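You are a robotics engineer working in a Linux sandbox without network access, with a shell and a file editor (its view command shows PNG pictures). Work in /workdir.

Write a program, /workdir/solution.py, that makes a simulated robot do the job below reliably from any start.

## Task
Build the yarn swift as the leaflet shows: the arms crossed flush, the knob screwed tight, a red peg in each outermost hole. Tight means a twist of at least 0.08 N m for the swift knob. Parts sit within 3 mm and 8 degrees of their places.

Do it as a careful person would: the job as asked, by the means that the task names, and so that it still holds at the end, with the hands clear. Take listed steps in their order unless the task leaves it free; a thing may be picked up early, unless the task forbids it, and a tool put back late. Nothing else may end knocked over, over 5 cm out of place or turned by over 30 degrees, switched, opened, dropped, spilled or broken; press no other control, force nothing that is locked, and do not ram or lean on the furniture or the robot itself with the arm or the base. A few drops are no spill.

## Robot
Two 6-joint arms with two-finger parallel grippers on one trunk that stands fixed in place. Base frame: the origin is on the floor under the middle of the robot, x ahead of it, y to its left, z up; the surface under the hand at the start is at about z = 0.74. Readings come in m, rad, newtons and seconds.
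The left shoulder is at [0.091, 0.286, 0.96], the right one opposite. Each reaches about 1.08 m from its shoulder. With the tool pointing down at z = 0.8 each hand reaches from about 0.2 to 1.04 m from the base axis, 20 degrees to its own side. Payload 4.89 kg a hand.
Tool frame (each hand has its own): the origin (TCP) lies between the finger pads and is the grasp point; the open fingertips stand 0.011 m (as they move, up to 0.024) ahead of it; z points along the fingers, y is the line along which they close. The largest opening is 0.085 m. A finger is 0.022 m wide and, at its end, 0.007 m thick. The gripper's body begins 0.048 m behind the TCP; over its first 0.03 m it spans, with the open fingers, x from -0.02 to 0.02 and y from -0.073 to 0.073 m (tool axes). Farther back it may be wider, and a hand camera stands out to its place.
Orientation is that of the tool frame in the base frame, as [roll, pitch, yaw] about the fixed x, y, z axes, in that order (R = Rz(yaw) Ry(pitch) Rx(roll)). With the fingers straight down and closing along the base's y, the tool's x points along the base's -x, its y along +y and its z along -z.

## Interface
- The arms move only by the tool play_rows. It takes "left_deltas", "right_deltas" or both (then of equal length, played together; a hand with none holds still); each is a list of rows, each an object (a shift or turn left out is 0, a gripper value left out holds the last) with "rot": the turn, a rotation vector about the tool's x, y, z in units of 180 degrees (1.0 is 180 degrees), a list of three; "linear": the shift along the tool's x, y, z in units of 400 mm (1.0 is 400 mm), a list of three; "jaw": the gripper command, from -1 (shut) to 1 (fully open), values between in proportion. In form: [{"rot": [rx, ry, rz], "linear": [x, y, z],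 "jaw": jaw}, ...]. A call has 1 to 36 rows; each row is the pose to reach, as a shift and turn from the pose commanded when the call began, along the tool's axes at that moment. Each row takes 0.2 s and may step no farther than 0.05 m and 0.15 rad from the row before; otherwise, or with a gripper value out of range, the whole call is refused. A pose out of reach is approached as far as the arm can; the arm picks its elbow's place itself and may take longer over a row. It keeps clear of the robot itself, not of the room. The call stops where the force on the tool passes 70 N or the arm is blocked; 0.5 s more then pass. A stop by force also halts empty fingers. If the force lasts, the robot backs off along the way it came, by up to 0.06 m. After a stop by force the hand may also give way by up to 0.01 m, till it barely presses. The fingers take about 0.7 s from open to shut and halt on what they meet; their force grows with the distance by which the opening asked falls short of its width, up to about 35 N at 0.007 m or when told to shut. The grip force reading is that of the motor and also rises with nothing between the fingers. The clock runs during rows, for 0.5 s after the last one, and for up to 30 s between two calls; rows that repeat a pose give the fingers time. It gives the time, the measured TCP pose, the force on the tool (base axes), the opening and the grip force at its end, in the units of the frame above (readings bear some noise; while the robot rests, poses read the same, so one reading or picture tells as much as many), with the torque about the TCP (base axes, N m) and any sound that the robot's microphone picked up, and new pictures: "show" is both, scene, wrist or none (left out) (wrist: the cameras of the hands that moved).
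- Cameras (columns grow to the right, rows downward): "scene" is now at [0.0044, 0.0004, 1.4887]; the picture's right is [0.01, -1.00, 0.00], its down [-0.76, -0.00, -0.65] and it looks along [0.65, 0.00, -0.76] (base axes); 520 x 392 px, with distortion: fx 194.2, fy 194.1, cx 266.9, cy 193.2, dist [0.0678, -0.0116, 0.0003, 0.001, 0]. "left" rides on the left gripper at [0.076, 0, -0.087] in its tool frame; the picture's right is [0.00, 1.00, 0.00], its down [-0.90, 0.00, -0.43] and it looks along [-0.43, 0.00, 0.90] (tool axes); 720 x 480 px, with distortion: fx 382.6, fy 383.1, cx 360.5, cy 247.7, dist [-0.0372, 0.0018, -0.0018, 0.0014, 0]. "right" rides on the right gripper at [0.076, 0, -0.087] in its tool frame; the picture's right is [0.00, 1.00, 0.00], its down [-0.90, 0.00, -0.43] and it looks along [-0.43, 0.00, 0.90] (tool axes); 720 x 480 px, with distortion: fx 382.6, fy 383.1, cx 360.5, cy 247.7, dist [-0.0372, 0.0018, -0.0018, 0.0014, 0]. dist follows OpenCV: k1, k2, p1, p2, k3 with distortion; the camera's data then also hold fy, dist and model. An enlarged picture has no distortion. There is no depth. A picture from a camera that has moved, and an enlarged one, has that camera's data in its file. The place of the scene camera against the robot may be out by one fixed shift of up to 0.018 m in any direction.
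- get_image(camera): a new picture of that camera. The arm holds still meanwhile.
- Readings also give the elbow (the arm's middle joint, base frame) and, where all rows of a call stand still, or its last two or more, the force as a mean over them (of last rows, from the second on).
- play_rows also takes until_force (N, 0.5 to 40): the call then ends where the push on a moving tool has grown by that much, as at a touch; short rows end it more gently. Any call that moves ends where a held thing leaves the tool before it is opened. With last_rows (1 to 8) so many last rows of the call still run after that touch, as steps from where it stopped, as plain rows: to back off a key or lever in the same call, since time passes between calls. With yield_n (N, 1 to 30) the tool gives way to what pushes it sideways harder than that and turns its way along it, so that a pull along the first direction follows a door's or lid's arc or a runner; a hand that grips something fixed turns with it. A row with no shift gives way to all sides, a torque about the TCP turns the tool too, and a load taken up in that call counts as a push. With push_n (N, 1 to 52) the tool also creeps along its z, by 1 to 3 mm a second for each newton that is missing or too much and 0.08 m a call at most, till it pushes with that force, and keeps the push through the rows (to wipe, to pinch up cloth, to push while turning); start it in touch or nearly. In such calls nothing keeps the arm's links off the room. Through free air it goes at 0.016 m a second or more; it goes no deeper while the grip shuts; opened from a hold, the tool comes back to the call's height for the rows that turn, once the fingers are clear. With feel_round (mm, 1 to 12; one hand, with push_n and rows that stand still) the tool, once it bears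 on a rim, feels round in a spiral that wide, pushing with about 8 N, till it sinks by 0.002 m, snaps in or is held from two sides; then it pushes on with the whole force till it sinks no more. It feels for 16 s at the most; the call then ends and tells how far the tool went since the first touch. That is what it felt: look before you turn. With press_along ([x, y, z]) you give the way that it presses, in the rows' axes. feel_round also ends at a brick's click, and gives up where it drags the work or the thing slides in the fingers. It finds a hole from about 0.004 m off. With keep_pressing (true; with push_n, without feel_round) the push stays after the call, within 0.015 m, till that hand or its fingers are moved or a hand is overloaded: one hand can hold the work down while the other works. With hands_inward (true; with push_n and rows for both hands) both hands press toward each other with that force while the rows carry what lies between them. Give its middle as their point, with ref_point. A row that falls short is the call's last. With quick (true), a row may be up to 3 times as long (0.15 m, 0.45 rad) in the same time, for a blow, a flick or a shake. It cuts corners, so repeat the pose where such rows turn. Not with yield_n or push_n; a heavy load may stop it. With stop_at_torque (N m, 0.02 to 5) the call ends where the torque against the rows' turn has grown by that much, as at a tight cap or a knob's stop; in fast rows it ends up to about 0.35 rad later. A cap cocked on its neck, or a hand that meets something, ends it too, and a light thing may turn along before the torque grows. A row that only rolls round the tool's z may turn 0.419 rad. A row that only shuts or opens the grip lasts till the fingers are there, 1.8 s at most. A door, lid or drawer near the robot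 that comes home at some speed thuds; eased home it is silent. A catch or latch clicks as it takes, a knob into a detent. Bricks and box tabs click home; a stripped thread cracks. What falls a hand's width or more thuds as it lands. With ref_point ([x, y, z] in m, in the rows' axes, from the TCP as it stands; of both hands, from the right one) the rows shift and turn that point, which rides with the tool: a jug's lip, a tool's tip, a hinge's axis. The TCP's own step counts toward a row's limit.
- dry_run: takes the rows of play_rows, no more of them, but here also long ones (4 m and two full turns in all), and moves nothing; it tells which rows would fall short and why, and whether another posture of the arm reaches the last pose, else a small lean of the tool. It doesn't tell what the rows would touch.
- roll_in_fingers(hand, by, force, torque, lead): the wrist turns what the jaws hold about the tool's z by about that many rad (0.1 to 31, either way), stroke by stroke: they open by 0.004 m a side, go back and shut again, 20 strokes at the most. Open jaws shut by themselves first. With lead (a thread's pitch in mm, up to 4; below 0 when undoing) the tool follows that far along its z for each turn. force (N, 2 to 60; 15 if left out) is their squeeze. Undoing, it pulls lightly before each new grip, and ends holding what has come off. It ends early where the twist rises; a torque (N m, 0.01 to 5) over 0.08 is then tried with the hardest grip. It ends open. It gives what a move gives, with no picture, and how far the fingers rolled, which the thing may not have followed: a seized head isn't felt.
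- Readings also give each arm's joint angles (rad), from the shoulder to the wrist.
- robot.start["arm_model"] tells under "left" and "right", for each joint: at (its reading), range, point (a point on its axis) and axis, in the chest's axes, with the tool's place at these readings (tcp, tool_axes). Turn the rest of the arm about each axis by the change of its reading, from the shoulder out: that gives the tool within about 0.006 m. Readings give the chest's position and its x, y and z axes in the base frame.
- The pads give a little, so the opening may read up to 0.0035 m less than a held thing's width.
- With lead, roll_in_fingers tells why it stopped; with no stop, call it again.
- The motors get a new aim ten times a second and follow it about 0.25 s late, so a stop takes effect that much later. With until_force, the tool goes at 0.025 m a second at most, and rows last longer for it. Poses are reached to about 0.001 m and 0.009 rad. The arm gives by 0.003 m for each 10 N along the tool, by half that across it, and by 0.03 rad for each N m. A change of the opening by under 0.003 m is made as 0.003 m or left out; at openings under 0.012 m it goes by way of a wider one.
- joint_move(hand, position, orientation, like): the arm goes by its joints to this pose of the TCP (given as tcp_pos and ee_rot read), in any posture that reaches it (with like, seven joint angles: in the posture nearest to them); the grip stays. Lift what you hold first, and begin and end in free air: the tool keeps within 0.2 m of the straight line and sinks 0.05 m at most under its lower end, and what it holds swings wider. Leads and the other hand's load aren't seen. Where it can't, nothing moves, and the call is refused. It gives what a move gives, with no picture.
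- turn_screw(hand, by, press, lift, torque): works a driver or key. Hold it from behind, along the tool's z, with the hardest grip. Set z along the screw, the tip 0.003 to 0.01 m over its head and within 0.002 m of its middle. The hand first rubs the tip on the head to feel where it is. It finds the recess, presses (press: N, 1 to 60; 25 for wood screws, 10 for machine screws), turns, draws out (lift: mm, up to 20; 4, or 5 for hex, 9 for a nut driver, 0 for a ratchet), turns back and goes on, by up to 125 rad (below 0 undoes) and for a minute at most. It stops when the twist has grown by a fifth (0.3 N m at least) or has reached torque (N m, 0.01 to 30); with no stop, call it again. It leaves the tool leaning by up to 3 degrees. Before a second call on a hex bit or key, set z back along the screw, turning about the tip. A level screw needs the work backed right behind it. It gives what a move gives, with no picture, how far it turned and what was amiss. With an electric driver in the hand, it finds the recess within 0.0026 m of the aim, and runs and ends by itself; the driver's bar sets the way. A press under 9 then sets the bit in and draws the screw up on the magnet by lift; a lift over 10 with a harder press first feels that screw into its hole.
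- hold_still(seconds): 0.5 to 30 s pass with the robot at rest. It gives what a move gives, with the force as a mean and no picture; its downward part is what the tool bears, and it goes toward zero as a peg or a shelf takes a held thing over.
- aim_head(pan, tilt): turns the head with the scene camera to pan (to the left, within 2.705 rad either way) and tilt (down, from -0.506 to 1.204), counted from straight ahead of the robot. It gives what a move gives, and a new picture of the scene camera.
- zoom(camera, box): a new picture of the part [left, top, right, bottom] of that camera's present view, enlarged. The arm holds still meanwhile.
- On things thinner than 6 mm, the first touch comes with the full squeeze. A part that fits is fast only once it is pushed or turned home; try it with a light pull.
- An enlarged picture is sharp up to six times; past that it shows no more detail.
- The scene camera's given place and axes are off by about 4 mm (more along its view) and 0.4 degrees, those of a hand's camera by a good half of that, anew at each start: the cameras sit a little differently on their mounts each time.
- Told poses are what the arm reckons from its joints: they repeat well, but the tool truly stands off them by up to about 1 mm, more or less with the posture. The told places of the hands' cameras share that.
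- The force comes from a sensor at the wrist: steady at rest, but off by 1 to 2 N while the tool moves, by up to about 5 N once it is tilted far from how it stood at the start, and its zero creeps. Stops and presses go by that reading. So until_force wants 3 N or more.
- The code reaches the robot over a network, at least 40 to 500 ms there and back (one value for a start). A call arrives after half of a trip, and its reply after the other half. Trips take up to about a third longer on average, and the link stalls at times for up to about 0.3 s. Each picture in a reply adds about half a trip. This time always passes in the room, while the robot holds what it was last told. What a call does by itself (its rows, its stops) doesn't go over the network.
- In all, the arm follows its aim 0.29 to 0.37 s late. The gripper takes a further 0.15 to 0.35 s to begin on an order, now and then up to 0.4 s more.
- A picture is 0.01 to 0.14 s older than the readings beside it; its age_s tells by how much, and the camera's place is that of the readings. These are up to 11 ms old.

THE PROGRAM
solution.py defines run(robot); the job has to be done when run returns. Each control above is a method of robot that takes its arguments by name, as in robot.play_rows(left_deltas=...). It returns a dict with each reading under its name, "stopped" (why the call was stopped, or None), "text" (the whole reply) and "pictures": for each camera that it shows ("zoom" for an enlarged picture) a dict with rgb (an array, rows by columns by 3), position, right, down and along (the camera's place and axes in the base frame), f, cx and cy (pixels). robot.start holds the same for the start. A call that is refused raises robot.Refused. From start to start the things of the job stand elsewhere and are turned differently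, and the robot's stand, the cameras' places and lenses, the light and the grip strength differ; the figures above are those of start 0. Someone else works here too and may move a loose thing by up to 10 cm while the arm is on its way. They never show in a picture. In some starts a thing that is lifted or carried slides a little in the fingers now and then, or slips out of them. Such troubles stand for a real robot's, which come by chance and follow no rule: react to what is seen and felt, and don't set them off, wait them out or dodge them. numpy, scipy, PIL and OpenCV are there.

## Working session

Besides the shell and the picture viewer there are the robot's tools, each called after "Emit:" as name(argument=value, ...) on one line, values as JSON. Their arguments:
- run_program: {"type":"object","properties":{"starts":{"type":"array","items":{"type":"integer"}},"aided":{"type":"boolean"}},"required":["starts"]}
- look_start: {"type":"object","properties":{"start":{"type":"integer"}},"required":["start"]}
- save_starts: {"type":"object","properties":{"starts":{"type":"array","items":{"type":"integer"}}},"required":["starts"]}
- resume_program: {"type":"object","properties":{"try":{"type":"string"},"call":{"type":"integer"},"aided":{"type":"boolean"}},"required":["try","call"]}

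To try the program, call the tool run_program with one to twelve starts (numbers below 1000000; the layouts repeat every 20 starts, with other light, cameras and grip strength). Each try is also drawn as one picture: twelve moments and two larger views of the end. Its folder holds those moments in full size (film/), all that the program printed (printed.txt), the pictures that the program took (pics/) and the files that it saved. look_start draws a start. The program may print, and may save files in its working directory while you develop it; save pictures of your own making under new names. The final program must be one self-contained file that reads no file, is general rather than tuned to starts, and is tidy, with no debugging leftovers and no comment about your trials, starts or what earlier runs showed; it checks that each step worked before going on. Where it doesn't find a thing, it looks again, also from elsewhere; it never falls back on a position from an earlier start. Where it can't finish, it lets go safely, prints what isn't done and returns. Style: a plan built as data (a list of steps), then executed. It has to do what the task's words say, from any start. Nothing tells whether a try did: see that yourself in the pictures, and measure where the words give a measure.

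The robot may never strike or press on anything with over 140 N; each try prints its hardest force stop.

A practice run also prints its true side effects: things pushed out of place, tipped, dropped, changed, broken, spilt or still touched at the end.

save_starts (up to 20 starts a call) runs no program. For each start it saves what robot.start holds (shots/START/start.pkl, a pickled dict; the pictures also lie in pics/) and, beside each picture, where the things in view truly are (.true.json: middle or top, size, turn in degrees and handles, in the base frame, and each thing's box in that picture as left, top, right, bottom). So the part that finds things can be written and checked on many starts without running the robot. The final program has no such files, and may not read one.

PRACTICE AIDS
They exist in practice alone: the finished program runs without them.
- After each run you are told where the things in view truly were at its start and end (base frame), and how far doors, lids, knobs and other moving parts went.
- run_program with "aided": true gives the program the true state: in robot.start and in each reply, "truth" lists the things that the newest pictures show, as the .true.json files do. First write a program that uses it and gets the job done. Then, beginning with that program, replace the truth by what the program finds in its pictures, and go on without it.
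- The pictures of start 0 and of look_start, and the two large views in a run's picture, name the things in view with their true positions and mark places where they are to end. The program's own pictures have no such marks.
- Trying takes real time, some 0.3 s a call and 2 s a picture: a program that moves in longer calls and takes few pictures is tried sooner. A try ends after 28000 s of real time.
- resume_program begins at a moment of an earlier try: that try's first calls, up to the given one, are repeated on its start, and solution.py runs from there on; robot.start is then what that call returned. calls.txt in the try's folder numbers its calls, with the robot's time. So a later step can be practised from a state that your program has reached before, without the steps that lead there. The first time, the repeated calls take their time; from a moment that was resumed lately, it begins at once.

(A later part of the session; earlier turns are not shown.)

```bash
cd /workdir && cat src/d_chart.py src/e_hand.py
```

```text
# ---------------------------------------------------------------- the table seen from above

@dataclass
class Stamp:
    """How a thing shows on the chart: a disc, a bar if it has a length, or only the edge of something larger."""
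    colour: str
    height: float
    width: float
    length: float = 0.0
    least: float = 0.65
    edge: bool = False
    angles: tuple = (0.0, np.pi)

    def masks(self, angle, cell):
        """The cells that the thing covers, and a band round it where its colour should end."""
        count = int((max(self.length, self.width) / 2 + 0.035) / cell)
        x, y = np.mgrid[-count:count + 1, -count:count + 1] * cell
        along, across = x * np.cos(angle) + y * np.sin(angle), y * np.cos(angle) - x * np.sin(angle)
        if self.length:
            beyond = np.maximum(np.abs(along) - self.length / 2, np.abs(across) - self.width / 2)
        else:
            beyond = np.hypot(x, y) - self.width / 2
        behind = self.edge & (across < -self.width / 2)
        masks = beyond < 0, (beyond > 0.004) & (beyond < 0.018) & ~behind
        return [(mask / mask.sum()).astype(np.float32) for mask in masks]


def rising(values, low, high):
    return np.clip((values - low) / (high - low), 0, 1)


class Chart:
    """Pictures laid onto level planes over the table, with colours told against the table's own."""
    cell = 0.003

    def __init__(self, views, low, high, foot=None):
        self.views = views
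        self.xs, self.ys = (np.arange(low[k], high[k], self.cell) for k in (0, 1))
        self.places = np.stack(np.meshgrid(self.xs, self.ys, indexing="ij"), -1)
        self.on_disc = foot is not None and np.linalg.norm(self.places - foot[:2, 3], axis=-1) < FOOT.radius - 0.007
        tones, known = self.tones(0.0)
        middle = known & (np.abs(self.places - (0.6, 0)) < (0.35, 0.55)).all(-1)
        self.table = self.table_tone(tones[middle if middle.any() else known])
        tones -= self.table
        bare = known & (np.abs(tones[..., 1:]) < 0.07).all(-1) & (tones[..., 0] < 0.35)
        light, share = (ndimage.gaussian_filter(a, 0.03 / self.cell) for a in (tones[..., 0] * bare, 1.0 * bare))
        self.light = light / (share + 0.01)

    @staticmethod
    def table_tone(tones):
        """The commonest colour."""
        tone = np.median(tones, axis=0)
        for _ in range(3):
            off = np.abs(tones[:, 1:] - tone[1:]).sum(1)
            tone = np.median(tones[off <= np.median(off)], axis=0)
        return tone

    def tones(self, height):
        """Brightness, redness and yellowness (log scales) of the plane that high over the table."""
        points = np.dstack([self.places, np.full(self.places.shape[:2], TABLE + height)])
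        total, count = np.zeros(points.shape), np.zeros(points.shape[:2])
        for view in self.views:
            shown = view.shows(view.eye + (points - view.eye) / (1 - height / (view.eye[2] - TABLE)))
            total[shown] += view.sample(view.project(points), view.smoothed(0.8))[shown]
            count += shown
        red, green, blue = np.moveaxis(np.log(total / np.maximum(count, 1)[..., None] + 4), -1, 0)
        return np.dstack([green, red - green, green - blue]), count > 0

    def layer(self, colour, height):
        """How much each cell is of that colour, and which cells were seen at all."""
        tones, known = self.tones(height)
        bright, redness, yellowness = np.moveaxis(tones - self.table, -1, 0)
        paper, bright = rising(bright, 0.12, 0.3), bright - self.light
        red, brass = rising(redness - yellowness, 0.35, 0.6), rising(yellowness, 0.45, 0.65)
        timber = rising(redness + yellowness, 0.15, 0.3) * (1 - brass) * (1 - red)
        pale = rising(bright + 3 * (yellowness - redness), -0.35, -0.1)
        plain = 1 - rising(redness + yellowness, 0.22, 0.37)
        layers = {"red": red, "brass": brass * (1 - red), "wood": timber * pale, "dark": timber * (1 - pale),
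                  "white": plain * rising(bright + 0.45 * self.on_disc, 0.2, 0.4), "paper": plain * paper}
        return (layers[colour] * known).astype(np.float32), known.astype(np.float32)

    def find(self, stamp, near=None, within=np.inf, count=1, level=0.0):
        """The best places for a stamp at a level over the table, as (score, pose); a clean match scores about 1."""
        layer, known = self.layer(stamp.colour, stamp.height + level)
        angles = np.arange(*stamp.angles, min(0.06, 0.014 / stamp.length)) if stamp.length else [0.0]
        scores = []
        for angle in angles:
            inside, band = stamp.masks(angle, self.cell)
            match, seen = (cv2.filter2D(a, -1, mask, borderType=cv2.BORDER_CONSTANT)
                           for a, mask in ((layer, inside - band), (known, band if stamp.edge else inside)))
            scores.append(match + (-1 if stamp.edge else 0.3) * (1 - seen))
        best, turned = np.max(scores, axis=0), np.argmax(scores, axis=0)
        distance = np.linalg.norm(self.places - near[:2, 3], axis=-1) if near is not None else 0.0
        liking = best - 0.5 * distance - 2.0 * (distance > within)
        found = []
        for _ in range(count):
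            cell = np.unravel_index(np.argmax(liking), best.shape)
            place = upright(*self.places[cell], TABLE + level, angles[turned[cell]])
            found.append((best[cell], place))
            local = np.abs((self.places - place[:2, 3]) @ place[:2, :2])
            liking[(local < (max(stamp.length, stamp.width), stamp.width)).all(-1)] = -2
        return found

    def table_edges(self):
        """The near and far corners of the table, told by the wooden strips along its edges."""
        wood, known = self.layer("wood", 0.0)
        middle = np.abs(self.places - (0.62, -0.05)) < (0.3, 0.55)

        def strip(axis, start, end, otherwise):
            places = (self.xs, self.ys)[axis]
            counted = known * middle[..., 1 - axis]
            share = (wood * counted).sum(1 - axis) / (counted.sum(1 - axis) + 30)
            share *= (places > start) & (places < end)
            if share.max() < 0.3:
                return otherwise
            return np.median(places[share > 0.8 * share.max()][-6:])

        return (np.array([strip(0, 0, 0.33, self.xs[0]), self.ys[0]]),
                np.array([strip(0, 0.9, 2, self.xs[-1]), strip(1, 0.45, 2, self.ys[-1])]))


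# ---------------------------------------------------------------- the robot's hands

class Link:
    """The robot and its latest readings."""

    def __init__(self, robot):
        self.robot, self.reading = robot, dict(robot.start)

    def call(self, control, **arguments):
        try:
            reply = getattr(self.robot, control)(**arguments)
        except self.robot.Refused as refusal:
            raise Trouble(f"{control} was refused: {refusal}")
        self.reading.update(reply)
        return reply

    def picture(self, camera, box=None):
        if box is None:
            return self.call("get_image", camera=camera)["pictures"][camera]
        return self.call("zoom", camera=camera, box=box)["pictures"]["zoom"]


@dataclass
class Posture:
    """An arm's heading, the tool's twist from it, the reach to spare and the wrist's three joints."""
    bearing: float
    twist: float
    spare: float
    joints: np.ndarray


class Hand:
    """One arm with its gripper and its camera."""
    widest = 0.085

    def __init__(self, link, side):
        self.link, self.side = link, side
        self.outward = 1 if side == "left" else -1
        start = link.robot.start
        self.shoulder = np.add(start["chest position"], start["arm_model"][side]["point"][0])
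        self.parked = downward((0.36, 0.355 * self.outward - 0.025, 1.22), 0.0)
        self.lens = View(start["pictures"][side])
        self.lens_place = inverse(self.pose) @ self.lens.told
        self.mount = np.zeros(6)
        self.load = None

    def reads(self, name):
        return np.array(self.link.reading[f"{self.side}_{name}"], float)

    @property
    def pose(self):
        return pose(self.reads("tcp_pos"), Rotation.from_euler("xyz", self.reads("ee_rot")).as_matrix())

    @property
    def width(self):
        return float(self.reads("width"))

    def posture(self, tool):
        last = apply(tool, (0, 0, -0.242))
        x, y, _ = last - self.shoulder
        span = np.sqrt(max(x * x + y * y - 0.133 ** 2, 0))
        bearing = np.arctan2(y, x) + self.outward * np.arctan2(0.133, span)
        left = heading(bearing + np.pi / 2)
        ahead = unit(np.cross(tool[:3, 2], left))
        middle = last - 0.1 * ahead
        first = middle + 0.127 * self.outward * left
        twist = np.arctan2(-ahead @ tool[:3, 1], -ahead @ tool[:3, 0])
        spare = min(0.817 - np.linalg.norm(first - self.shoulder), span - 0.15)
        return Posture(bearing, twist, spare, np.array([first, middle, last]))

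    def within_reach(self, tool):
        """The tool pose, drawn in toward the shoulder if the arm would be all but stretched."""
        posture = self.posture(tool)
        inward = (self.shoulder - posture.joints[0]) * (1, 1, 0)
        return shifted(tool, unit(inward) * np.clip(0.02 - posture.spare, 0, 0.05) * (np.linalg.norm(inward) > 0.5))

    def path(self, start, end, pace=0.03):
        """Rows from start to end, eased at both ends; the wrist turns the way that it is free to."""
        yaws = [posture.bearing + posture.twist for posture in map(self.posture, (start, end))]
        leans = [upright(0, 0, 0, -yaw) @ p for yaw, p in zip(yaws, (start, end))]
        shift, spin, lean = end[:3, 3] - start[:3, 3], yaws[1] - yaws[0], turn_between(*leans)
        count = int(max(np.linalg.norm(shift) / pace, (abs(spin) + np.linalg.norm(lean)) / 0.09)) + 1
        shares = np.arange(1, count + 1) / count
        return [pose(start[:3, 3] + s * shift, turn((yaws[0] + s * spin) * UP) @ leans[0][:3, :3] @ turn(s * lean))
                for s in shares * shares * (3 - 2 * shares)]

    def play(self, poses, width=None, **options):
        """Plays the poses as rows. Tells why the call was stopped, if it was."""
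        start = self.pose
        rows = [{"linear": (apply(inverse(start), p[:3, 3]) / 0.4).tolist(),
                 "rot": (turn_between(start, p) / np.pi).tolist()} for p in poses]
        if width is not None:
            rows = [dict(row, jaw=float(np.clip(2 * width / self.widest - 1, -1, 1))) for row in rows]
        stopped = self.link.call("play_rows", **{f"{self.side}_deltas": rows}, **options)["stopped"]
        if self.load and (self.width < 0.4 * self.load.grip.width or "left the tool" in (stopped or "")):
            thing = self.release()
            self.set_jaws(thing.grip.width + 0.014)  # or they would close on whatever is there
            raise thing.missed("slipped out of the fingers")
        return stopped

    def move(self, goal, width=None, pace=0.03):
        poses = self.path(self.pose, goal, pace)
        if len(poses) > 30:
            self.move(poses[len(poses) // 2], width, pace)
            return self.move(goal, width, pace)
        stopped = self.play(poses + poses[-1:], width)
        if "left the tool" in (stopped or ""):  # of something that was already let go
            stopped = self.play(self.path(self.pose, goal, pace) + [goal], width)
        if stopped or np.linalg.norm(self.pose[:3, 3] - goal[:3, 3]) > 0.01:
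            raise Trouble(f"the {self.side} hand fell short of its goal ({stopped or 'out of reach'})")

    def settle(self, goal, point):
        """Goes to goal, and brings this point of the tool's frame as near its place as the arm's steps allow."""
        self.move(goal, pace=0.015)
        for near_enough in (0.0004, 0.0005, 0.0006, 0.0007, 0.0008):
            off = apply(goal, point) - apply(self.pose, point)
            if np.linalg.norm(off * (1, 1, 0.2)) < near_enough:
                break
            self.move(shifted(self.pose, off))

    def rise(self, by):
        self.move(shifted(self.pose, by * UP), pace=0.015)

    def draw_back(self, by):
        self.move(backed(self.pose, by), pace=0.015)

    def feel(self, shift, force, step):
        """Shifts the tool slowly. Tells whether it was stopped by a touch on the way."""
        start = self.pose
        count = int(np.clip(np.ceil(np.linalg.norm(shift) / step), 1, 35))
        poses = [shifted(start, shift * k / count) for k in range(1, count + 1)]
        return self.play(poses + poses[-1:], until_force=force) is not None

    def feel_down(self, z, force, step):
        return self.feel((z - self.pose[2, 3]) * UP, force, step)

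    def set_jaws(self, width):
        self.play([self.pose] * 3, width)

    def release(self):
        """Notes that the hand no longer has its load, which counts as lost until it is seen again."""
        thing, self.load = self.load, None
        thing.ride(None)
        thing.lost = thing.strayed = True
        return thing

    def look(self, point=None, radius=None, screens=()):
        """A picture from the hand's camera: all of it, or the part within radius of point."""
        tool, box = self.pose, None
        if point is not None:
            self.lens.told = tool @ self.lens_place
            self.lens.correct(self.mount)
            box = self.lens.box_round(point, radius)
        own = [finger.grown(0.001).at(tool) for finger in fingers(self.width)]
        return View(self.link.picture(self.side, box), self.mount, own + list(screens))
```

```bash
cd /workdir && cat src/f_bench.py src/g_mover.py
```

```text
# ---------------------------------------------------------------- what stands on the table

@dataclass
class Grip:
    """Where a part is held: its width and height there, and how far the fingertips reach past that.

    Leans are the angles (degrees) between the tool and the part's axis with which it can be built in.
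    """
    width: float
    height: float
    past: float
    leans: tuple = (0, 17)


@dataclass
class Grasp:
    """A tool pose that grips a part as it lies; toil is what it leaves to do before building it in."""
    tool: np.ndarray
    width: float
    usable: bool
    toil: float


class Thing:
    """A thing with its pose, which rides with its carrier (a thing or a hand) if it has one."""

    def __init__(self, name, shape, colours="", stamp=None, grip=None, spins=(), place=None):
        self.name, self.shape, self.colours, self.stamp, self.grip = name, shape, colours, stamp, grip
        self.spins = spins
        self.cloud = shape.points()
        self.carrier, self.local = None, place
        self.built = self.lost = self.strayed = self.usable = False
        self.slights = self.misses = 0

    @property
    def pose(self):
        return self.local if self.carrier is None else self.carrier.pose @ self.local

    @pose.setter
    def pose(self, place):
        self.local = place if self.carrier is None else inverse(self.carrier.pose) @ place

    @property
    def middle(self):
        return apply(self.pose, self.shape.height / 2 * UP)

    @property
    def close_up(self):
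        """The radius of a picture in which the thing is measured."""
        return 0.085 if self.shape is FOOT else 0.06 if self.stamp.length else 0.035

    def ride(self, carrier, place=None):
        place = self.pose if place is None else place
        self.carrier = carrier
        self.pose = place

    def build_in(self, carrier, place=None):
        self.ride(carrier, place)
        self.built, self.lost = True, False

    def is_on(self, carrier):
        return self.carrier is carrier or (isinstance(self.carrier, Thing) and self.carrier.is_on(carrier))

    def follow(self, found):
        """Takes a place found on a chart, which tells no height and no front from back."""
        yaw = yaw_of(self.pose)
        if self.stamp.length:
            yaw += wrap(yaw_of(found) - yaw, np.pi)
        self.pose = upright(*found[:2, 3], self.pose[2, 3], yaw)

    def missed(self, how):
        """Notes that the thing has to be looked for afresh, and gives the trouble to raise."""
        self.lost = self.strayed = True
        return Trouble(f"the {self.name} {how}")

    def jammed(self, how):
        """Notes a miss at its seat, and gives the trouble to raise; each third miss calls for a new grip."""
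        self.misses += 1
        self.usable = self.misses % 3 > 0
        return Trouble(f"the {self.name} {how}")

    def askew(self, how):
        """Notes that the thing has to be put down and gripped anew, and gives the trouble to raise."""
        self.usable = False
        return Trouble(f"the {self.name} {how}")

    def points(self):
        return apply(self.pose, self.cloud)

    def screens(self, margin=0.001):
        return [box.grown(margin).at(self.pose) for box in self.shape.boxes()]

    def holds(self):
        """The frames (y the way of closing) in which the fingers can hold it, with width and toil."""
        grip = self.grip
        if isinstance(self.shape, Slat):
            for offset, spin, roll in product((0.034, -0.034, 0.06, -0.06, 0.1, -0.1), (0, np.pi), (0, 1, -1)):
                across = pose(grip.height * UP, turn((roll * np.pi / 2, 0, 0)))
                frame = across @ upright(0, 0, 0.007 * abs(roll), spin) @ pose((offset, 0, 0))
                yield frame, Slat.height if roll else Slat.width, 10 * abs(offset - 0.034) + abs(roll)
            return
        if self.carrier and not self.lost:
            spins = np.add.outer((0, np.pi), self.carrier.spins).ravel()
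        else:
            spins = np.arctan2(self.pose[2, 1], self.pose[2, 0]) + np.radians(np.arange(0, 360, 15))
        offsets = (0.0, -0.03, 0.035) if self.shape is PEG and self.strayed else (0.0,)
        for spin, offset in product(spins, offsets):
            yield upright(0, 0, grip.height + offset, spin), grip.width, 100 * abs(offset)

    def grasps(self):
        """Every way to grip the thing as it lies that keeps the fingertips off what it lies on."""
        floor = max(self.points()[:, 2].min() - 0.0008, TABLE + 0.0003)
        leans = {wrap(a + b, 360) for a in (0, 90, 180, 270) for b in (0, 17, -17, 35, -35, 45, -45)}
        for (frame, width, toil), lean in product(self.holds(), sorted(leans)):
            tool = self.pose @ frame @ downward((0, 0, 0), 0.0, np.radians(lean))
            slope, slant, steep = tool[2, 0], abs(tool[2, 1]), -tool[2, 2]
            if steep < np.cos(STEEPEST) or slant > 0.5:
                continue
            room = tool[2, 3] - floor - (width / 2 + 0.016) * slant
            from_corner = np.clip(room / (2 * abs(slope) + 1e-9), 0.004, 0.011)
            past = min(self.grip.past, (room - from_corner * abs(slope)) / steep)
            if past > 0.0005:
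                shift = np.sign(slope) * (0.011 - from_corner), 0, past - finger_reach(width)
                usable = not toil and lean in self.grip.leans
                yield Grasp(tool @ pose(shift), width, usable, toil + 6 * self.left_to_turn(lean))

    def left_to_turn(self, lean):
        """The tilt (rad) that remains when the thing, held with this lean, is turned up as far as can be.

        A negative lean puts the camera on the low side, where it soon meets the table.
        """
        if isinstance(self.shape, Slat):
            return 0.0 if abs(lean) <= 45 or lean == -135 else 1.5
        return max(np.radians(lean) - STEEPEST, -np.radians(lean + 35), 0.0)


class Bench:
    """The things on the table, and the room that they leave for the hands."""

    def __init__(self):
        bar = Stamp("wood", 0.01, 0.03, Slat.length, least=0.55)
        slat = Grip(Slat.width, 0.008, 0.006, (0, 17, -17))
        white_disc = Stamp("white", 0.015, 0.038)
        page_edge = Stamp("paper", 0.0, 0.03, 0.42, least=0.5, edge=True, angles=(0.9, 2.25))
        self.things = {thing.name: thing for thing in [
            Thing("leaflet", LEAFLET, "", page_edge),
            Thing("foot", FOOT, "wood", Stamp("wood", 0.015, 0.15, least=0.55), Grip(0.042, 0.06, 0.01, (0,))),
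            Thing("lower arm", Slat(notch_up=True), "wood", bar, slat),
            Thing("upper arm", Slat(notch_up=False), "wood", bar, slat),
            Thing("rest", REST, "wood, dark", white_disc, spins=(0, -0.2, 0.2)),
            Thing("washer", WASHER, "white", white_disc, Grip(0.038, 0.002, 0.0028)),
            Thing("collar", COLLAR, "brass", Stamp("brass", 0.008, 0.026, least=0.5), Grip(0.026, 0.006, 0.004)),
            Thing("knob", KNOB, "dark", Stamp("dark", 0.022, 0.034, least=0.68), Grip(0.034, 0.0235, 0.009, (0,))),
            Thing("block", BLOCK, "dark", Stamp("dark", 0.014, 0.052, 0.2, least=0.45), spins=(-0.45, 0.45)),
            *(Thing(f"{ordinal} peg", PEG, "red", Stamp("red", 0.008, 0.016, 0.09),
                    Grip(0.0157, 0.055, 0.0075, (0, 17, -17, -35, -45)))
              for ordinal in ("first", "second", "third", "fourth"))]}
        self.pegs = [thing for thing in self.things.values() if thing.shape is PEG]
        self["washer"].carrier, self["washer"].local = self["rest"], pose((0, 0, 0.013))
        for k, peg in enumerate(self.pegs):
            peg.carrier, peg.local = self["block"], pose((0.05 * k - 0.075, 0, 0.009))
        self.near = self.far = None

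    def __getitem__(self, name):
        return self.things[name]

    def charted(self):
        """The things that stand on the table as they should, and so are known on charts by their stamps."""
        unknown = ["leaflet"] + ["rest"] * (self["washer"].carrier is not self["rest"])
        return [t for t in self.things.values() if not (t.carrier or t.strayed or t.name in unknown)]

    def assembly(self):
        return [t for t in self.things.values() if t.name == "foot" or t.built]

    def arms(self):
        return [t for t in self.assembly() if isinstance(t.shape, Slat)]

    def roofed(self, points):
        """Whether any of the points is under an arm of the swift."""
        return any(slab(Slat.length, Slat.width, -0.07).at(shifted(arm.pose, -0.01 * UP)).distance(points) < 0.008
                   for arm in self.arms())

    def known(self, ignore=()):
        return [t for t in self.things.values() if t not in ignore and (t.name == "foot" or not t.lost)]

    def cloud(self, ignore=()):
        return np.vstack([t.points() for t in self.known(ignore)])

    def chart(self, views, near=None, hidden=()):
        """A chart of the table, or of its part near a place, on which the hidden things do not count."""
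        for view in views:
            view.screens += [box for t in [self["leaflet"], *hidden] for box in t.screens(0.007)]
        middle, span = ((0, 0), np.inf) if near is None else (np.clip(near[:2, 3], self.near, self.far), 0.36)
        return Chart(views, np.maximum(self.near + 0.015, np.subtract(middle, span)),
                     np.minimum(self.far - 0.015, np.add(middle, span)), None if self["foot"].lost else self["foot"].pose)

    def strain(self, hand, tool, width, cloud, load=(), wanted=0.02, margin=0.002):
        """How badly the hand, with the boxes of its load, fits in at tool. Nothing is best."""
        posture = hand.posture(tool)
        wrist = [Box(joint - 0.05, joint + 0.05) for joint in posture.joints]
        body = wrist + [box.at(tool) for box in GRIPPER]
        boxes = body + [box.at(tool) for box in fingers(width) + list(load)]
        corners = np.vstack([box.points() for box in boxes])
        close = cloud[((cloud > corners.min(0) - wanted) & (cloud < corners.max(0) + wanted)).all(1)]
        gap = min(box.distance(close) for box in boxes) if len(close) else wanted
        return float(shortfall(gap, wanted, margin)
                     + shortfall((self.far + 0.01 - corners[:, :2]).min(), 0.04, -0.01)
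                     + shortfall(corners[:8 * len(body), 2].min() - TABLE, 0.02, 0.005)
                     + shortfall(posture.spare, 0.05, 0.005) + shortfall(-abs(posture.twist), -2.2, -2.9))

    def best(self, hand, tools, biases, width, ignore=(), load=(), way=0.0, margin=0.002):
        """The least cost among tool poses that are come to from way behind, and the index of its pose."""
        cloud = self.cloud(ignore)
        biases = np.add(biases, [0.05 * hand.posture(tool).twist ** 2 for tool in tools])
        least, index = np.inf, None
        for k in np.argsort(biases)[:600]:
            if biases[k] >= least:
                break
            poses = [backed(tools[k], back) for back in np.arange(0, way + 0.001, 0.025)]
            poses += [shifted(tools[k], 0.025 * UP)] * (way > 0)
            cost = biases[k]
            for tool in poses:
                if cost < min(least, FORBIDDEN):
                    cost = max(cost, biases[k] + self.strain(hand, tool, width, cloud, load, margin=margin))
            if cost < least:
                least, index = cost, k
        return least, index

    def route(self, hand, goal, floor):
        """Waypoints to goal, between which nothing of the hand or its load is lower than floor."""
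        start, width, load = hand.pose, hand.width, load_of(hand)
        cloud = self.cloud([t for t in self.things.values() if t.is_on(hand)])
        hang = max(tool[2, 3] - box.at(tool).points()[:, 2].min()
                   for tool in (start, goal) for box in fingers(width) + load)
        options = []
        for detour in (False, True):
            for level in floor + hang + np.array([0, 0.03, 0.06, 0.1, 0.16]):
                a, b = (hand.within_reach(at_height(p, max(p[2, 3], level))) for p in (start, goal))
                middle = np.r_[self.near[0] + 0.25, np.clip((a[1, 3] + b[1, 3]) / 2, -0.3, 0.25), max(a[2, 3], level)]
                stops = [a] + [pose(middle, p[:3, :3]) for p in (a, b) if detour] + [b, goal]
                poses = [p for ends in zip(stops, stops[1:-1]) for p in hand.path(*ends)]
                strains = [self.strain(hand, p, width, cloud, load, wanted=0.03) for p in poses]
                options.append((max(strains) + np.mean(strains) + 0.3 * detour + level - floor - hang, stops))
                if max(strains) < 0.05:
                    break
            cost, stops = min(options, key=lambda option: option[0])
            if cost < 0.5:
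                break
        if cost > FORBIDDEN:
            raise Trouble(f"there is no free way for the {hand.side} hand")
        return [p for before, p in zip([start] + stops, stops) if np.abs(p - before).max() > 1e-3]

    def crowding(self, thing, places):
        """How badly the thing would lie at each of these places, for being gripped there again."""
        axis = np.linspace(thing.cloud.min(0), thing.cloud.max(0), 13)
        points = np.array([apply(place, axis)[:, :2] for place in places])
        gaps = cKDTree(self.cloud([thing])[:, :2]).query(points)[0].min(1)
        to_edge = np.minimum(points - (self.near[0], -0.6), self.far - points).min((1, 2))
        return 3 * shortfall(gaps, 0.12, 0.015) + shortfall(to_edge, 0.12, 0.03)

    def clearing_spin(self, thing, peg_hand):
        """The angle by which the swift's arms are best spun to give room to a part that lies near them."""
        arms, foot = self.arms(), self["foot"].pose
        angles = np.arange(-12, 13) * 0.08
        costs = self.site_costs(foot[None, :2, 3], yaw_of(arms[0].pose) + angles, peg_hand)[0][0] + 0.5 * np.abs(angles)
        others, raised = self.cloud(self.assembly()), thing.points() * (1, 1, 0) + arms[0].middle[2] * UP
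        for k, angle in enumerate(angles):
            boxes = [box.at(spin_about(foot, angle)) for arm in arms for box in arm.screens(0.0)]
            costs[k] += 3 * shortfall(min(box.distance(raised) for box in boxes), 0.1, -0.02)
            if angle and min(box.distance(others) for box in boxes) < 0.012:
                costs[angles / angle >= 1] = np.inf
        return angles[np.argmin(costs)]

    def site_costs(self, sites, yaws, peg_hand):
        """How badly the swift fits at each site, with its lower arm at each yaw."""
        def outline(*names, above=0.0):
            points = np.vstack([[9, 9, 9]] + [self[n].points() for n in names if not self[n].built])
            cells = np.unique(np.round(points[points[:, 2] >= above, :2] / 0.008), axis=0)
            return cells * 0.008 - sites[:, None]

        def to_arm(offsets, yaw):
            local = np.abs(offsets @ turn(yaw * UP)[:2, :2]) - (Slat.length / 2, Slat.width / 2)
            return np.linalg.norm(np.maximum(local, 0), axis=-1).min(1)

        others = outline(*(name for name in self.things if name != "foot"))
        to_disc = np.minimum(np.linalg.norm(others, axis=-1).min(1), sites[:, 0] - self.near[0]) - FOOT.radius
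        tall = [(outline("leaflet", above=0.8), 0.07, 0.02), (outline(*(p.name for p in self.pegs)), 0.06, 0.015),
                (outline("collar", "knob"), 0.06, 0.0)]
        upper = outline("upper arm")
        costs = np.zeros((len(sites), len(yaws)))
        for k, yaw in enumerate(yaws):
            for offsets, wanted, least in tall:
                gap = np.minimum(to_arm(offsets, yaw), to_arm(offsets, yaw + np.pi / 2))
                costs[:, k] += shortfall(gap - 0.001, wanted, least)
            costs[:, k] += shortfall(to_arm(upper, yaw), 0.04, 0.01)
            holes = sites[:, None] + [Slat.holes[-1] * heading(yaw + n * np.pi / 2)[:2] for n in range(4)]
            reach = np.linalg.norm(holes - peg_hand.shoulder[:2], axis=-1)
            costs[:, k] += shortfall(-reach.max(1), -0.85, -0.9) + shortfall(reach.min(1), 0.35, 0.25)
            costs[:, k] += shortfall(self.far[1] - holes[..., 1].max(1), 0.22, 0.17)
        return costs, shortfall(to_disc, 0.035, 0.015)


def load_of(hand):
    """The boxes of what the hand holds, in the tool's frame."""
    return [box.at(hand.load.local) for box in hand.load.shape.boxes()] if hand.load else []


# ---------------------------------------------------------------- getting about

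class Mover:
    """Takes the hands about over the table, one at a time."""

    def __init__(self, robot):
        self.link = Link(robot)
        self.hands = {side: Hand(self.link, side) for side in ("left", "right")}
        self.bench = Bench()

    def travel(self, hand, goal, width=None, floor=OVER_ALL):
        """Takes the hand to goal by a free way, once the other hand is parked."""
        self.park(self.other(hand))
        for stop in self.bench.route(hand, goal, floor):
            hand.move(stop, width, pace=0.02 if hand.load else 0.03)

    def park(self, hand):
        if np.abs(hand.pose - hand.parked).max() < 0.02:
            return
        stops = [hand.parked] if self.bench.near is None else self.bench.route(hand, hand.parked, OVER_ALL)
        for stop in stops:
            hand.move(stop)

    def choose(self, hand, tools, biases, purpose, **options):
        """The best of these tool poses."""
        cost, index = self.bench.best(hand, tools, biases, **options)
        if cost > FORBIDDEN:
            raise Trouble(f"the {hand.side} hand has no room to {purpose}")
        return tools[index]

    def other(self, hand):
        return self.hands["left" if hand.side == "right" else "right"]

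    def hand_for(self, *places):
        """The hand that has these places within the easiest reach."""
        return min(self.hands.values(), key=lambda hand: sum(
            np.linalg.norm(place[:2, 3] - hand.shoulder[:2]) ** 4 for place in places))
```

```bash
cd /workdir && cat src/h_finder.py
```

```text
# ---------------------------------------------------------------- finding things

def measure(view, shape, place, play, slack, reach=0.0015):
    """A shape's exact pose in a picture: the best fit from the likeliest spots within slack of place."""
    grain = max(0.0008, slack / 12)
    places = nearby(place, np.eye(3), (slack, slack, 0), grain)
    scores, fits = view.scores(shape, places, grain), [Fit(place, 0.0)]
    while len(fits) <= 4 and fits[-1].support < 0.85 and scores.max() > 0:
        start = places[np.argmax(scores)]
        fits.append(refine([view], shape, start, play, axes=np.eye(3), reach=reach))
        scores[np.linalg.norm(places[:, :3, 3] - start[:3, 3], axis=1) < 1.6 * grain] = 0
    return max(fits, key=lambda fit: fit.support)


def triangulated(sights, stamp):
    """The middle and, for a bar, the direction of what was charted from two sides."""
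    weights, eyes, normals = [0.01 * np.outer(UP, UP)], [TABLE * UP + stamp.height * UP], [0.05 * UP]
    for view, place in sights:
        ray = unit(place[:3, 3] + stamp.height * UP - view.eye)
        normal = unit(np.cross(ray, place[:3, 0]))
        across = np.eye(3) - np.outer(ray, ray)
        weights.append(np.outer(normal, normal) + 0.05 * across if stamp.length else across)
        eyes.append(view.eye)
        normals.append(normal)
    middle = np.linalg.solve(sum(weights), sum(w @ eye for w, eye in zip(weights, eyes)))
    return middle, np.linalg.svd(np.array(normals))[2][-1]


def attitudes(shape, along):
    """The rotations in which a part may have come to lie, and how far its charted middle may be off."""
    if isinstance(shape, Slat):
        flat = pointing(along) @ turn((0, -np.pi / 2, 0))
        return [flat @ turn((k * np.pi / 2, 0, 0)) for k in range(4)], (0.03, 0.006, 0.006)
    if shape is PEG:
        return [pointing(axis) for axis in (UP, along, -along)], (0.008, 0.008, 0.016)
    leaning = [heading(a) * np.cos(rise) + UP * np.sin(rise) for a in np.arange(0, 6.2, 0.35) for rise in (0, 0.35, 1.05)]
    return [pointing(axis) for axis in [UP, -UP] + leaning], (0.006, 0.006, 0.006)


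def over_table(thing, place):
    return apply(place, thing.cloud)[:, 2].min() - TABLE


def laid_flat(thing, place):
    """The place, levelled and put on the table, if the thing is close to standing or lying flat there."""
    faces = place[:3, 1:3] if isinstance(thing.shape, Slat) else place[:3, 2:3]
    face = faces[:, np.argmax(np.abs(faces[2]))]
    if abs(face[2]) > np.cos(0.2):
        middle = apply(place, thing.shape.height / 2 * UP)
        rotation = turn(np.cross(face * np.sign(face[2]), UP)) @ place[:3, :3]
        place = pose(middle - rotation[:, 2] * thing.shape.height / 2, rotation)
    height = over_table(thing, place)
    return shifted(place, -height * UP) if height < 0.004 else place


def resting_pose(thing, sights):
    """How the thing lies, from pictures taken from two sides and its place on their charts."""
    shape, views = thing.shape, [view for view, _ in sights]
    middle, along = triangulated(sights, thing.stamp)
    rotations, ranges = attitudes(shape, along)
    rough = [search(views, shape, nearby(pose(middle - r[:, 2] * shape.height / 2, r), r, ranges, 0.002), 0.002)
             for r in rotations]
    slat = isinstance(shape, Slat)
    play = (0.004, 0.004, 0.004) + ((0.2, 0.05, 0.05) if slat else (0.2, 0.2, 0))
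    fits = [refine(views, shape, fit.pose, play, reach=0.004)
            for fit in rough[:2] + sorted(rough[2:], key=lambda fit: -fit.support)[:4]]
    fit = max(fits, key=lambda fit: fit.support - 50 * max(-0.002 - over_table(thing, fit.pose), 0))
    turned_over = fit.pose @ pose(shape.height * UP, turn((np.pi, 0, 0)))
    if slat:
        notch = shape.part(lambda x: np.abs(x) < 0.016, 0.001)
        fit.pose = max(fit.pose, turned_over, key=lambda p: sum(view.match(notch, p, 4).support for view in views))
    elif shape in (WASHER, COLLAR) and fit.pose[2, 2] < 0:
        fit.pose = turned_over
    flat = refine(views, shape, laid_flat(thing, fit.pose), (0.002, 0.002, 0.001, 0, 0, 0.02), axes=np.eye(3), reach=0.003)
    flat.pose = laid_flat(thing, flat.pose)
    note("   flat", fit.support, fit.pose[:3, 2], flat.support, (flat.pose - fit.pose)[:3, 3] * 1000)
    return flat if flat.support > fit.support - 0.15 else fit


class Finder(Mover):
    """Keeps the bench in step with what the cameras see."""

    def __init__(self, robot):
        super().__init__(robot)
        self.head_shift = None

    def head_view(self, box, screens=()):
        picture = self.link.picture("scene", box)
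        shift = 0.0 if self.head_shift is None else self.head_shift
        return View(dict(picture, position=picture["position"] + shift), screens=screens)

    def head_views(self):
        """Enlarged pictures of the four quarters of the table, and the head camera's whole view."""
        for hand in self.hands.values():
            self.park(hand)
        whole = self.head_view(None)
        screens = [box.grown(0.01).at(hand.pose) for hand in self.hands.values()
                   for box in GRIPPER + fingers(hand.width) + load_of(hand)]
        screens += [Box((-0.2, -0.16, 0), (0.085, 0.16, 0.05), pose(hand.shoulder)) for hand in self.hands.values()]
        views = []
        for x, y in product(((0.17, 0.6), (0.55, 1.12)), ((-0.68, 0.05), (-0.01, 0.72))):
            pixels = whole.project(Box((x[0], y[0], TABLE), (x[1], y[1], TABLE)).points())
            box = np.r_[np.maximum(pixels.min(0), 0), np.minimum(pixels.max(0), whole.size)]
            views.append(self.head_view(box.astype(int).tolist(), screens))
        return views, whole

    def survey(self):
        """Finds the table's edges and everything on it."""
        bench = self.bench
        views, whole = self.head_views()
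        near, far = Chart(views, (0.12, -0.7), (1.15, 0.78)).table_edges()
        score, place = Chart(views, (0.5, near[1]), far - (0.1, 0.015)).find(bench["leaflet"].stamp)[0]
        if score < bench["leaflet"].stamp.least:
            self.look_elsewhere("the leaflet was not found")
        bench["leaflet"].pose, bench.near, bench.far = place, near, far
        chart = bench.chart(views)
        found = {name: chart.find(bench[name].stamp)[0] for name in ("foot", "block")}
        slats = chart.find(bench["lower arm"].stamp, count=2)
        found["upper arm"], found["lower arm"] = sorted(slats, key=lambda slat: self.notch_shows(whole, slat[1]))
        large = [Thing(name, bench[name].shape, place=place) for name, (_, place) in found.items()]
        chart = bench.chart(views, hidden=large)
        found.update({name: chart.find(bench[name].stamp)[0] for name in ("rest", "collar", "knob")})
        missing = [name for name, (score, _) in found.items() if score < bench[name].stamp.least]
        note("   survey", score, {name: round(float(score), 2) for name, (score, _) in found.items()})
        if missing:
            bench.near = None
            self.look_elsewhere("not found on the table: " + ", ".join(missing))
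        for name, (_, place) in found.items():
            bench[name].pose = place

    def look_elsewhere(self, reason):
        """Shifts the head and the parked hands, so that the next survey sees other things."""
        for hand in self.hands.values():
            hand.parked = shifted(hand.parked, (-0.02, 0, 0.03))
        pan = self.link.reading["head pan, tilt"][0]
        self.link.call("aim_head", pan=-0.15 if pan > 0 else 0.15, tilt=0.9)
        raise Trouble(reason)

    def notch_shows(self, whole, place):
        """How much better the arm at place fits with its notch up than with its notch down."""
        view = self.head_view(whole.box_round(place[:3, 3], 0.2))
        ends = Slat(True, lambda x: np.abs(x) > 0.016)
        place = measure(view, ends, place, (0.005, 0.005, 0.01, 0, 0, 0.03), 0.012, reach=0.005).pose
        up, down = (view.match(Slat(face, lambda x: np.abs(x) < 0.016, 0.001), place, 3) for face in (True, False))
        note("   notch", place[:2, 3], up.support, down.support)
        return up.support - down.support

    def look_down(self, hand, place, height, bias):
        """A picture of a place from a hand over it; bias tells how badly a heading of the hand would do."""
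        tools, biases = [], []
        asides = (-0.12, 0.12) if hand.load else (0.0,)  # to see past the load
        for up, back, aside, yaw in product((0.0, 0.06), (0.03, 0.13, 0.23), asides, np.radians(range(0, 360, 30))):
            tools.append(downward((*place[:2, 3], height + up), yaw) @ pose((back, aside, 0)))
            biases.append(bias(heading(yaw)) + 3 * up + 8 * back)
        tool = self.choose(hand, tools, biases, "look", width=hand.width, ignore=[hand.load], load=load_of(hand))
        self.travel(hand, tool, width=None if hand.load else hand.widest)
        return hand.look(screens=hand.load.screens(0.004) if hand.load else ())

    def take_note(self, chart, near, wanted=None):
        """Follows the things near a place to where the chart shows them. Tells how far each one seen is off."""
        offsets = {}
        for thing in dict.fromkeys(self.bench.charted() + [wanted] * bool(wanted)):
            if thing is wanted or (apart(thing.pose, near) < 0.3 and thing.name != "foot"):
                score, place = chart.find(thing.stamp, near=thing.pose, within=0.13)[0]
                if score > thing.stamp.least + 0.1 * (thing is not wanted):
                    offsets[thing] = (place[:3, 3] - thing.pose[:3, 3]) * (1, 1, 0)
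                    thing.follow(place)
        return offsets

    def spot(self, hand, thing):
        """Looks down on where an upright thing was, and notes where it and its neighbours are now."""
        bench = self.bench
        along = thing.pose[:3, 0] * bool(thing.stamp.length)
        for miss, height in enumerate((0.99, 1.08, 1.02)):
            if miss == 2:
                alike = [t for t in bench.known([thing] + bench.assembly()) if thing.stamp.colour in t.colours]
                score, place = bench.chart(self.head_views()[0], hidden=alike).find(thing.stamp)[0]
                if score < thing.stamp.least:
                    break
                thing.follow(place)
            view = self.look_down(hand, thing.pose, height, lambda way: (way @ along) ** 2)
            mounted = [t for t in bench.assembly() if t.built and thing.name != "foot"]
            chart = bench.chart([view], thing.pose, mounted)
            offsets = self.take_note(chart, thing.pose, thing)
            if thing in offsets:
                self.align_head(offsets)
                return view, chart
        return None, None

    def align_head(self, offsets):
        """The first look from a hand tells by how much the head camera's charts are shifted."""
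        bench = self.bench
        if self.head_shift is None:
            self.head_shift = shift = np.clip(np.median(list(offsets.values()), axis=0), -0.02, 0.02)
            note("   head shift", shift * 1000, len(offsets))
            bench.near, bench.far = bench.near + shift[:2], bench.far + shift[:2]
            for thing in bench.charted() + [bench["leaflet"]]:
                if thing not in offsets:
                    thing.pose = shifted(thing.pose, shift)

    def find_swift(self, hand):
        """Finds the foot and how the arms on it are turned; gives the picture in which it did."""
        foot, arms = self.bench["foot"], self.bench.arms()
        foot.pose = upright(*foot.pose[:2, 3], TABLE, yaw_of(foot.pose))
        view, _ = self.spot(hand, foot)
        fit = view and measure(view, DISC, foot.pose, (0.005, 0.005, 0.008, 0, 0, 0), 0.015, reach=0.003)
        if not fit or fit.support < 0.4 - 0.06 * len(arms):
            raise foot.missed("is not to be seen")
        note("   disc", fit.support, len(arms))
        foot.follow(fit.pose)
        if arms:
            self.find_cross(view, np.pi / 2 / len(arms))
        foot.lost = False
        return view

    def find_cross(self, view, within):
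        """Notes how far the arms have spun on the spindle."""
        lower = self.bench["lower arm"]
        ends = lower.shape.part(lambda x: np.abs(x) > 0.016)
        spins = [lower.pose @ upright(0, 0, 0, angle) for angle in np.arange(-within, within, 0.15)]
        steps = [upright(0, 0, 0, angle) for angle in np.arange(-0.08, 0.081, 0.008)]
        rough = max((search([view], ends, spin @ np.array(steps), 0.0015) for spin in spins), key=lambda fit: fit.support)
        fit = refine([view], ends, rough.pose, (0.001, 0.001, 0.001, 0.01, 0.01, 0.02), reach=0.002)
        note("   cross", fit.support, wrap(yaw_of(fit.pose) - yaw_of(lower.pose)))
        if fit.support < 0.4:
            raise self.bench["foot"].missed("does not show its arms as it should")
        lower.pose = lower.pose @ upright(0, 0, 0, wrap(yaw_of(fit.pose) - yaw_of(lower.pose)))

    def find(self, hand, thing):
        """Makes sure where a part lies before the hand goes for it."""
        if thing.name == "foot":
            self.find_swift(hand)
        elif not thing.strayed:
            view, chart = self.spot(hand, thing.carrier or thing)
            if view is None:
                thing.missed("is not where it was")
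            elif thing.name == "washer":
                bar = chart.find(Stamp("wood", 0.013, 0.018, 0.06), near=thing.pose, within=0.005)[0][1]
                thing.carrier.pose = upright(*thing.carrier.pose[:3, 3], yaw_of(bar))
            elif isinstance(thing.shape, Slat):
                thing.pose = measure(view, thing.shape, thing.pose, (0.005, 0.005, 0, 0, 0, 0.03), 0.01, 0.005).pose
        if thing.lost:
            self.locate(thing)

    def locate(self, thing):
        """Finds a part that has fallen or strayed, however it lies."""
        hidden = self.alike(thing)
        for guess in self.guesses(thing, hidden):
            sights = self.sights(thing, guess, hidden)
            if len(sights) < 2:
                continue
            fit = resting_pose(thing, sights)
            print("   located", thing.name, fit.support, fit.pose[:3, 3], fit.pose[:3, 2])
            if fit.support > 0.5:
                thing.ride(None, fit.pose)
                thing.lost = False
                return
            if fit.support < 0.25:
                hidden.append(Thing("false trail", thing.shape, place=fit.pose))
        raise Trouble(f"the {thing.name} is nowhere to be seen")

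    def alike(self, thing):
        """The things that could be mistaken for it on a chart."""
        spindle = Thing("spindle", THREAD, "white", place=self.bench["foot"].pose)
        return [t for t in self.bench.known([thing]) + [spindle] if thing.stamp.colour in t.colours]

    def likeliest(self, chart, stamp, guess):
        """The best (score, place) for a part that may lie flat, show its narrow side or rest on top of the swift."""
        score, place = chart.find(replace(stamp, width=0.55 * stamp.width), near=guess)[0]
        found = chart.find(stamp, near=guess) + [(0.8 * score, place)]
        score, place = chart.find(stamp, near=guess, level=0.09)[0]
        tops = [arm.pose @ pose((x, 0, 0)) for arm in self.bench.arms() for x in np.arange(-0.18, 0.19, 0.02)]
        if min(apart(place, top) for top in tops + [self.bench["foot"].pose]) < 0.03:
            found.append((score, place))
        return max(found, key=lambda match: match[0])

    def guesses(self, thing, hidden):
        """Places to look: where the thing was last, where the head camera sees its like, and all over."""
        yield thing.pose
        yield self.bench.chart(self.head_views()[0], hidden=hidden).find(thing.stamp)[0][1]
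        for x, y in product((0.4, 0.7), (-0.35, 0.0, 0.35)):
            yield upright(x, y, TABLE)

    def sights(self, thing, guess, hidden):
        """Up to two enlarged pictures of the thing from different sides, each with its place on their chart."""
        bench, stamp = self.bench, thing.stamp
        sights, ways, along = [], [], guess[:3, 0] * isinstance(thing.shape, Slat)
        for attempt in range(5):
            if len(sights) == 2 or (attempt == 3 and not sights):
                break
            hand = self.hand_for(guess) if not sights else hand
            view = self.look_down(hand, guess, 0.97, lambda way: (way @ along) ** 2 + sum(
                2 * max(way @ used + 0.5, 0) ** 2 for used in ways))
            ways.append(-hand.pose[:3, 0])
            if attempt == 0:
                self.take_note(bench.chart([view], guess, [t for t in bench.assembly() if t.built]), guess)
            score, place = self.likeliest(bench.chart([view], guess, hidden), stamp, guess)
            note("   sight", score, place[:2, 3], apart(place, guess))
            if score > 0.36:
                if apart(place, guess) < 0.12:
                    others = [box for t in bench.known([thing]) for box in t.screens(-0.001)]
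                    radius = max(stamp.length, stamp.width) / 2 + 0.02
                    sights.append((hand.look(place[:3, 3] + stamp.height * UP, radius, others), place))
                guess, along = place, place[:3, 0] * bool(stamp.length)
        return sights

    def calibrate(self, side):
        """Finds how the hand's camera sits on its mount, from the foot seen from several sides."""
        hand, foot = self.hands[side], self.bench["foot"]
        sights = [(self.find_swift(hand), DISC)]
        x, y = foot.pose[:2, 3]
        for yaw in hand.posture(hand.pose).bearing + np.array([-1.3, 0.0, 1.3]):
            self.travel(hand, downward((x, y, 0.92), yaw))
            sights += [(hand.look((x, y, TABLE + 0.02), 0.085), DISC), (hand.look((x, y, 0.847), 0.02), THREAD)]
        values = np.r_[hand.mount, x, y]
        for slack in (0.008, 0.001):
            fits = []
            for view, shape in sights:
                view.correct(values[:6])
                play, reach = (0.003, 0.003, 0.006 * (shape is DISC), 0, 0, 0), 0.003 if shape is DISC else 0.0015
                fit = view.match(shape, measure(view, shape, upright(*values[6:], TABLE), play, slack, reach).pose, 4)
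                fits += [(view, fit)] * bool(fit.support > 0.4)

            def errors(v):
                for view, _ in fits:
                    view.correct(v[:6])
                misfits = [view.errors(fit, upright(*v[6:], TABLE), 1.5) for view, fit in fits]
                return np.concatenate(misfits + [v[:3] / 0.004, v[3:6] / 0.005])

            values = least_squares(errors, values, x_scale=0.001).x
        note("   calibration", len(fits), np.sqrt(np.sum(errors(values) ** 2) / 36 / max(len(fits), 1)))
        if len(fits) < 6 or np.sum(errors(values) ** 2) > 50 * len(fits):
            raise Trouble(f"the {side} camera's pictures of the foot disagree")
        hand.mount = values[:6]
        foot.follow(upright(*values[6:], TABLE))
```

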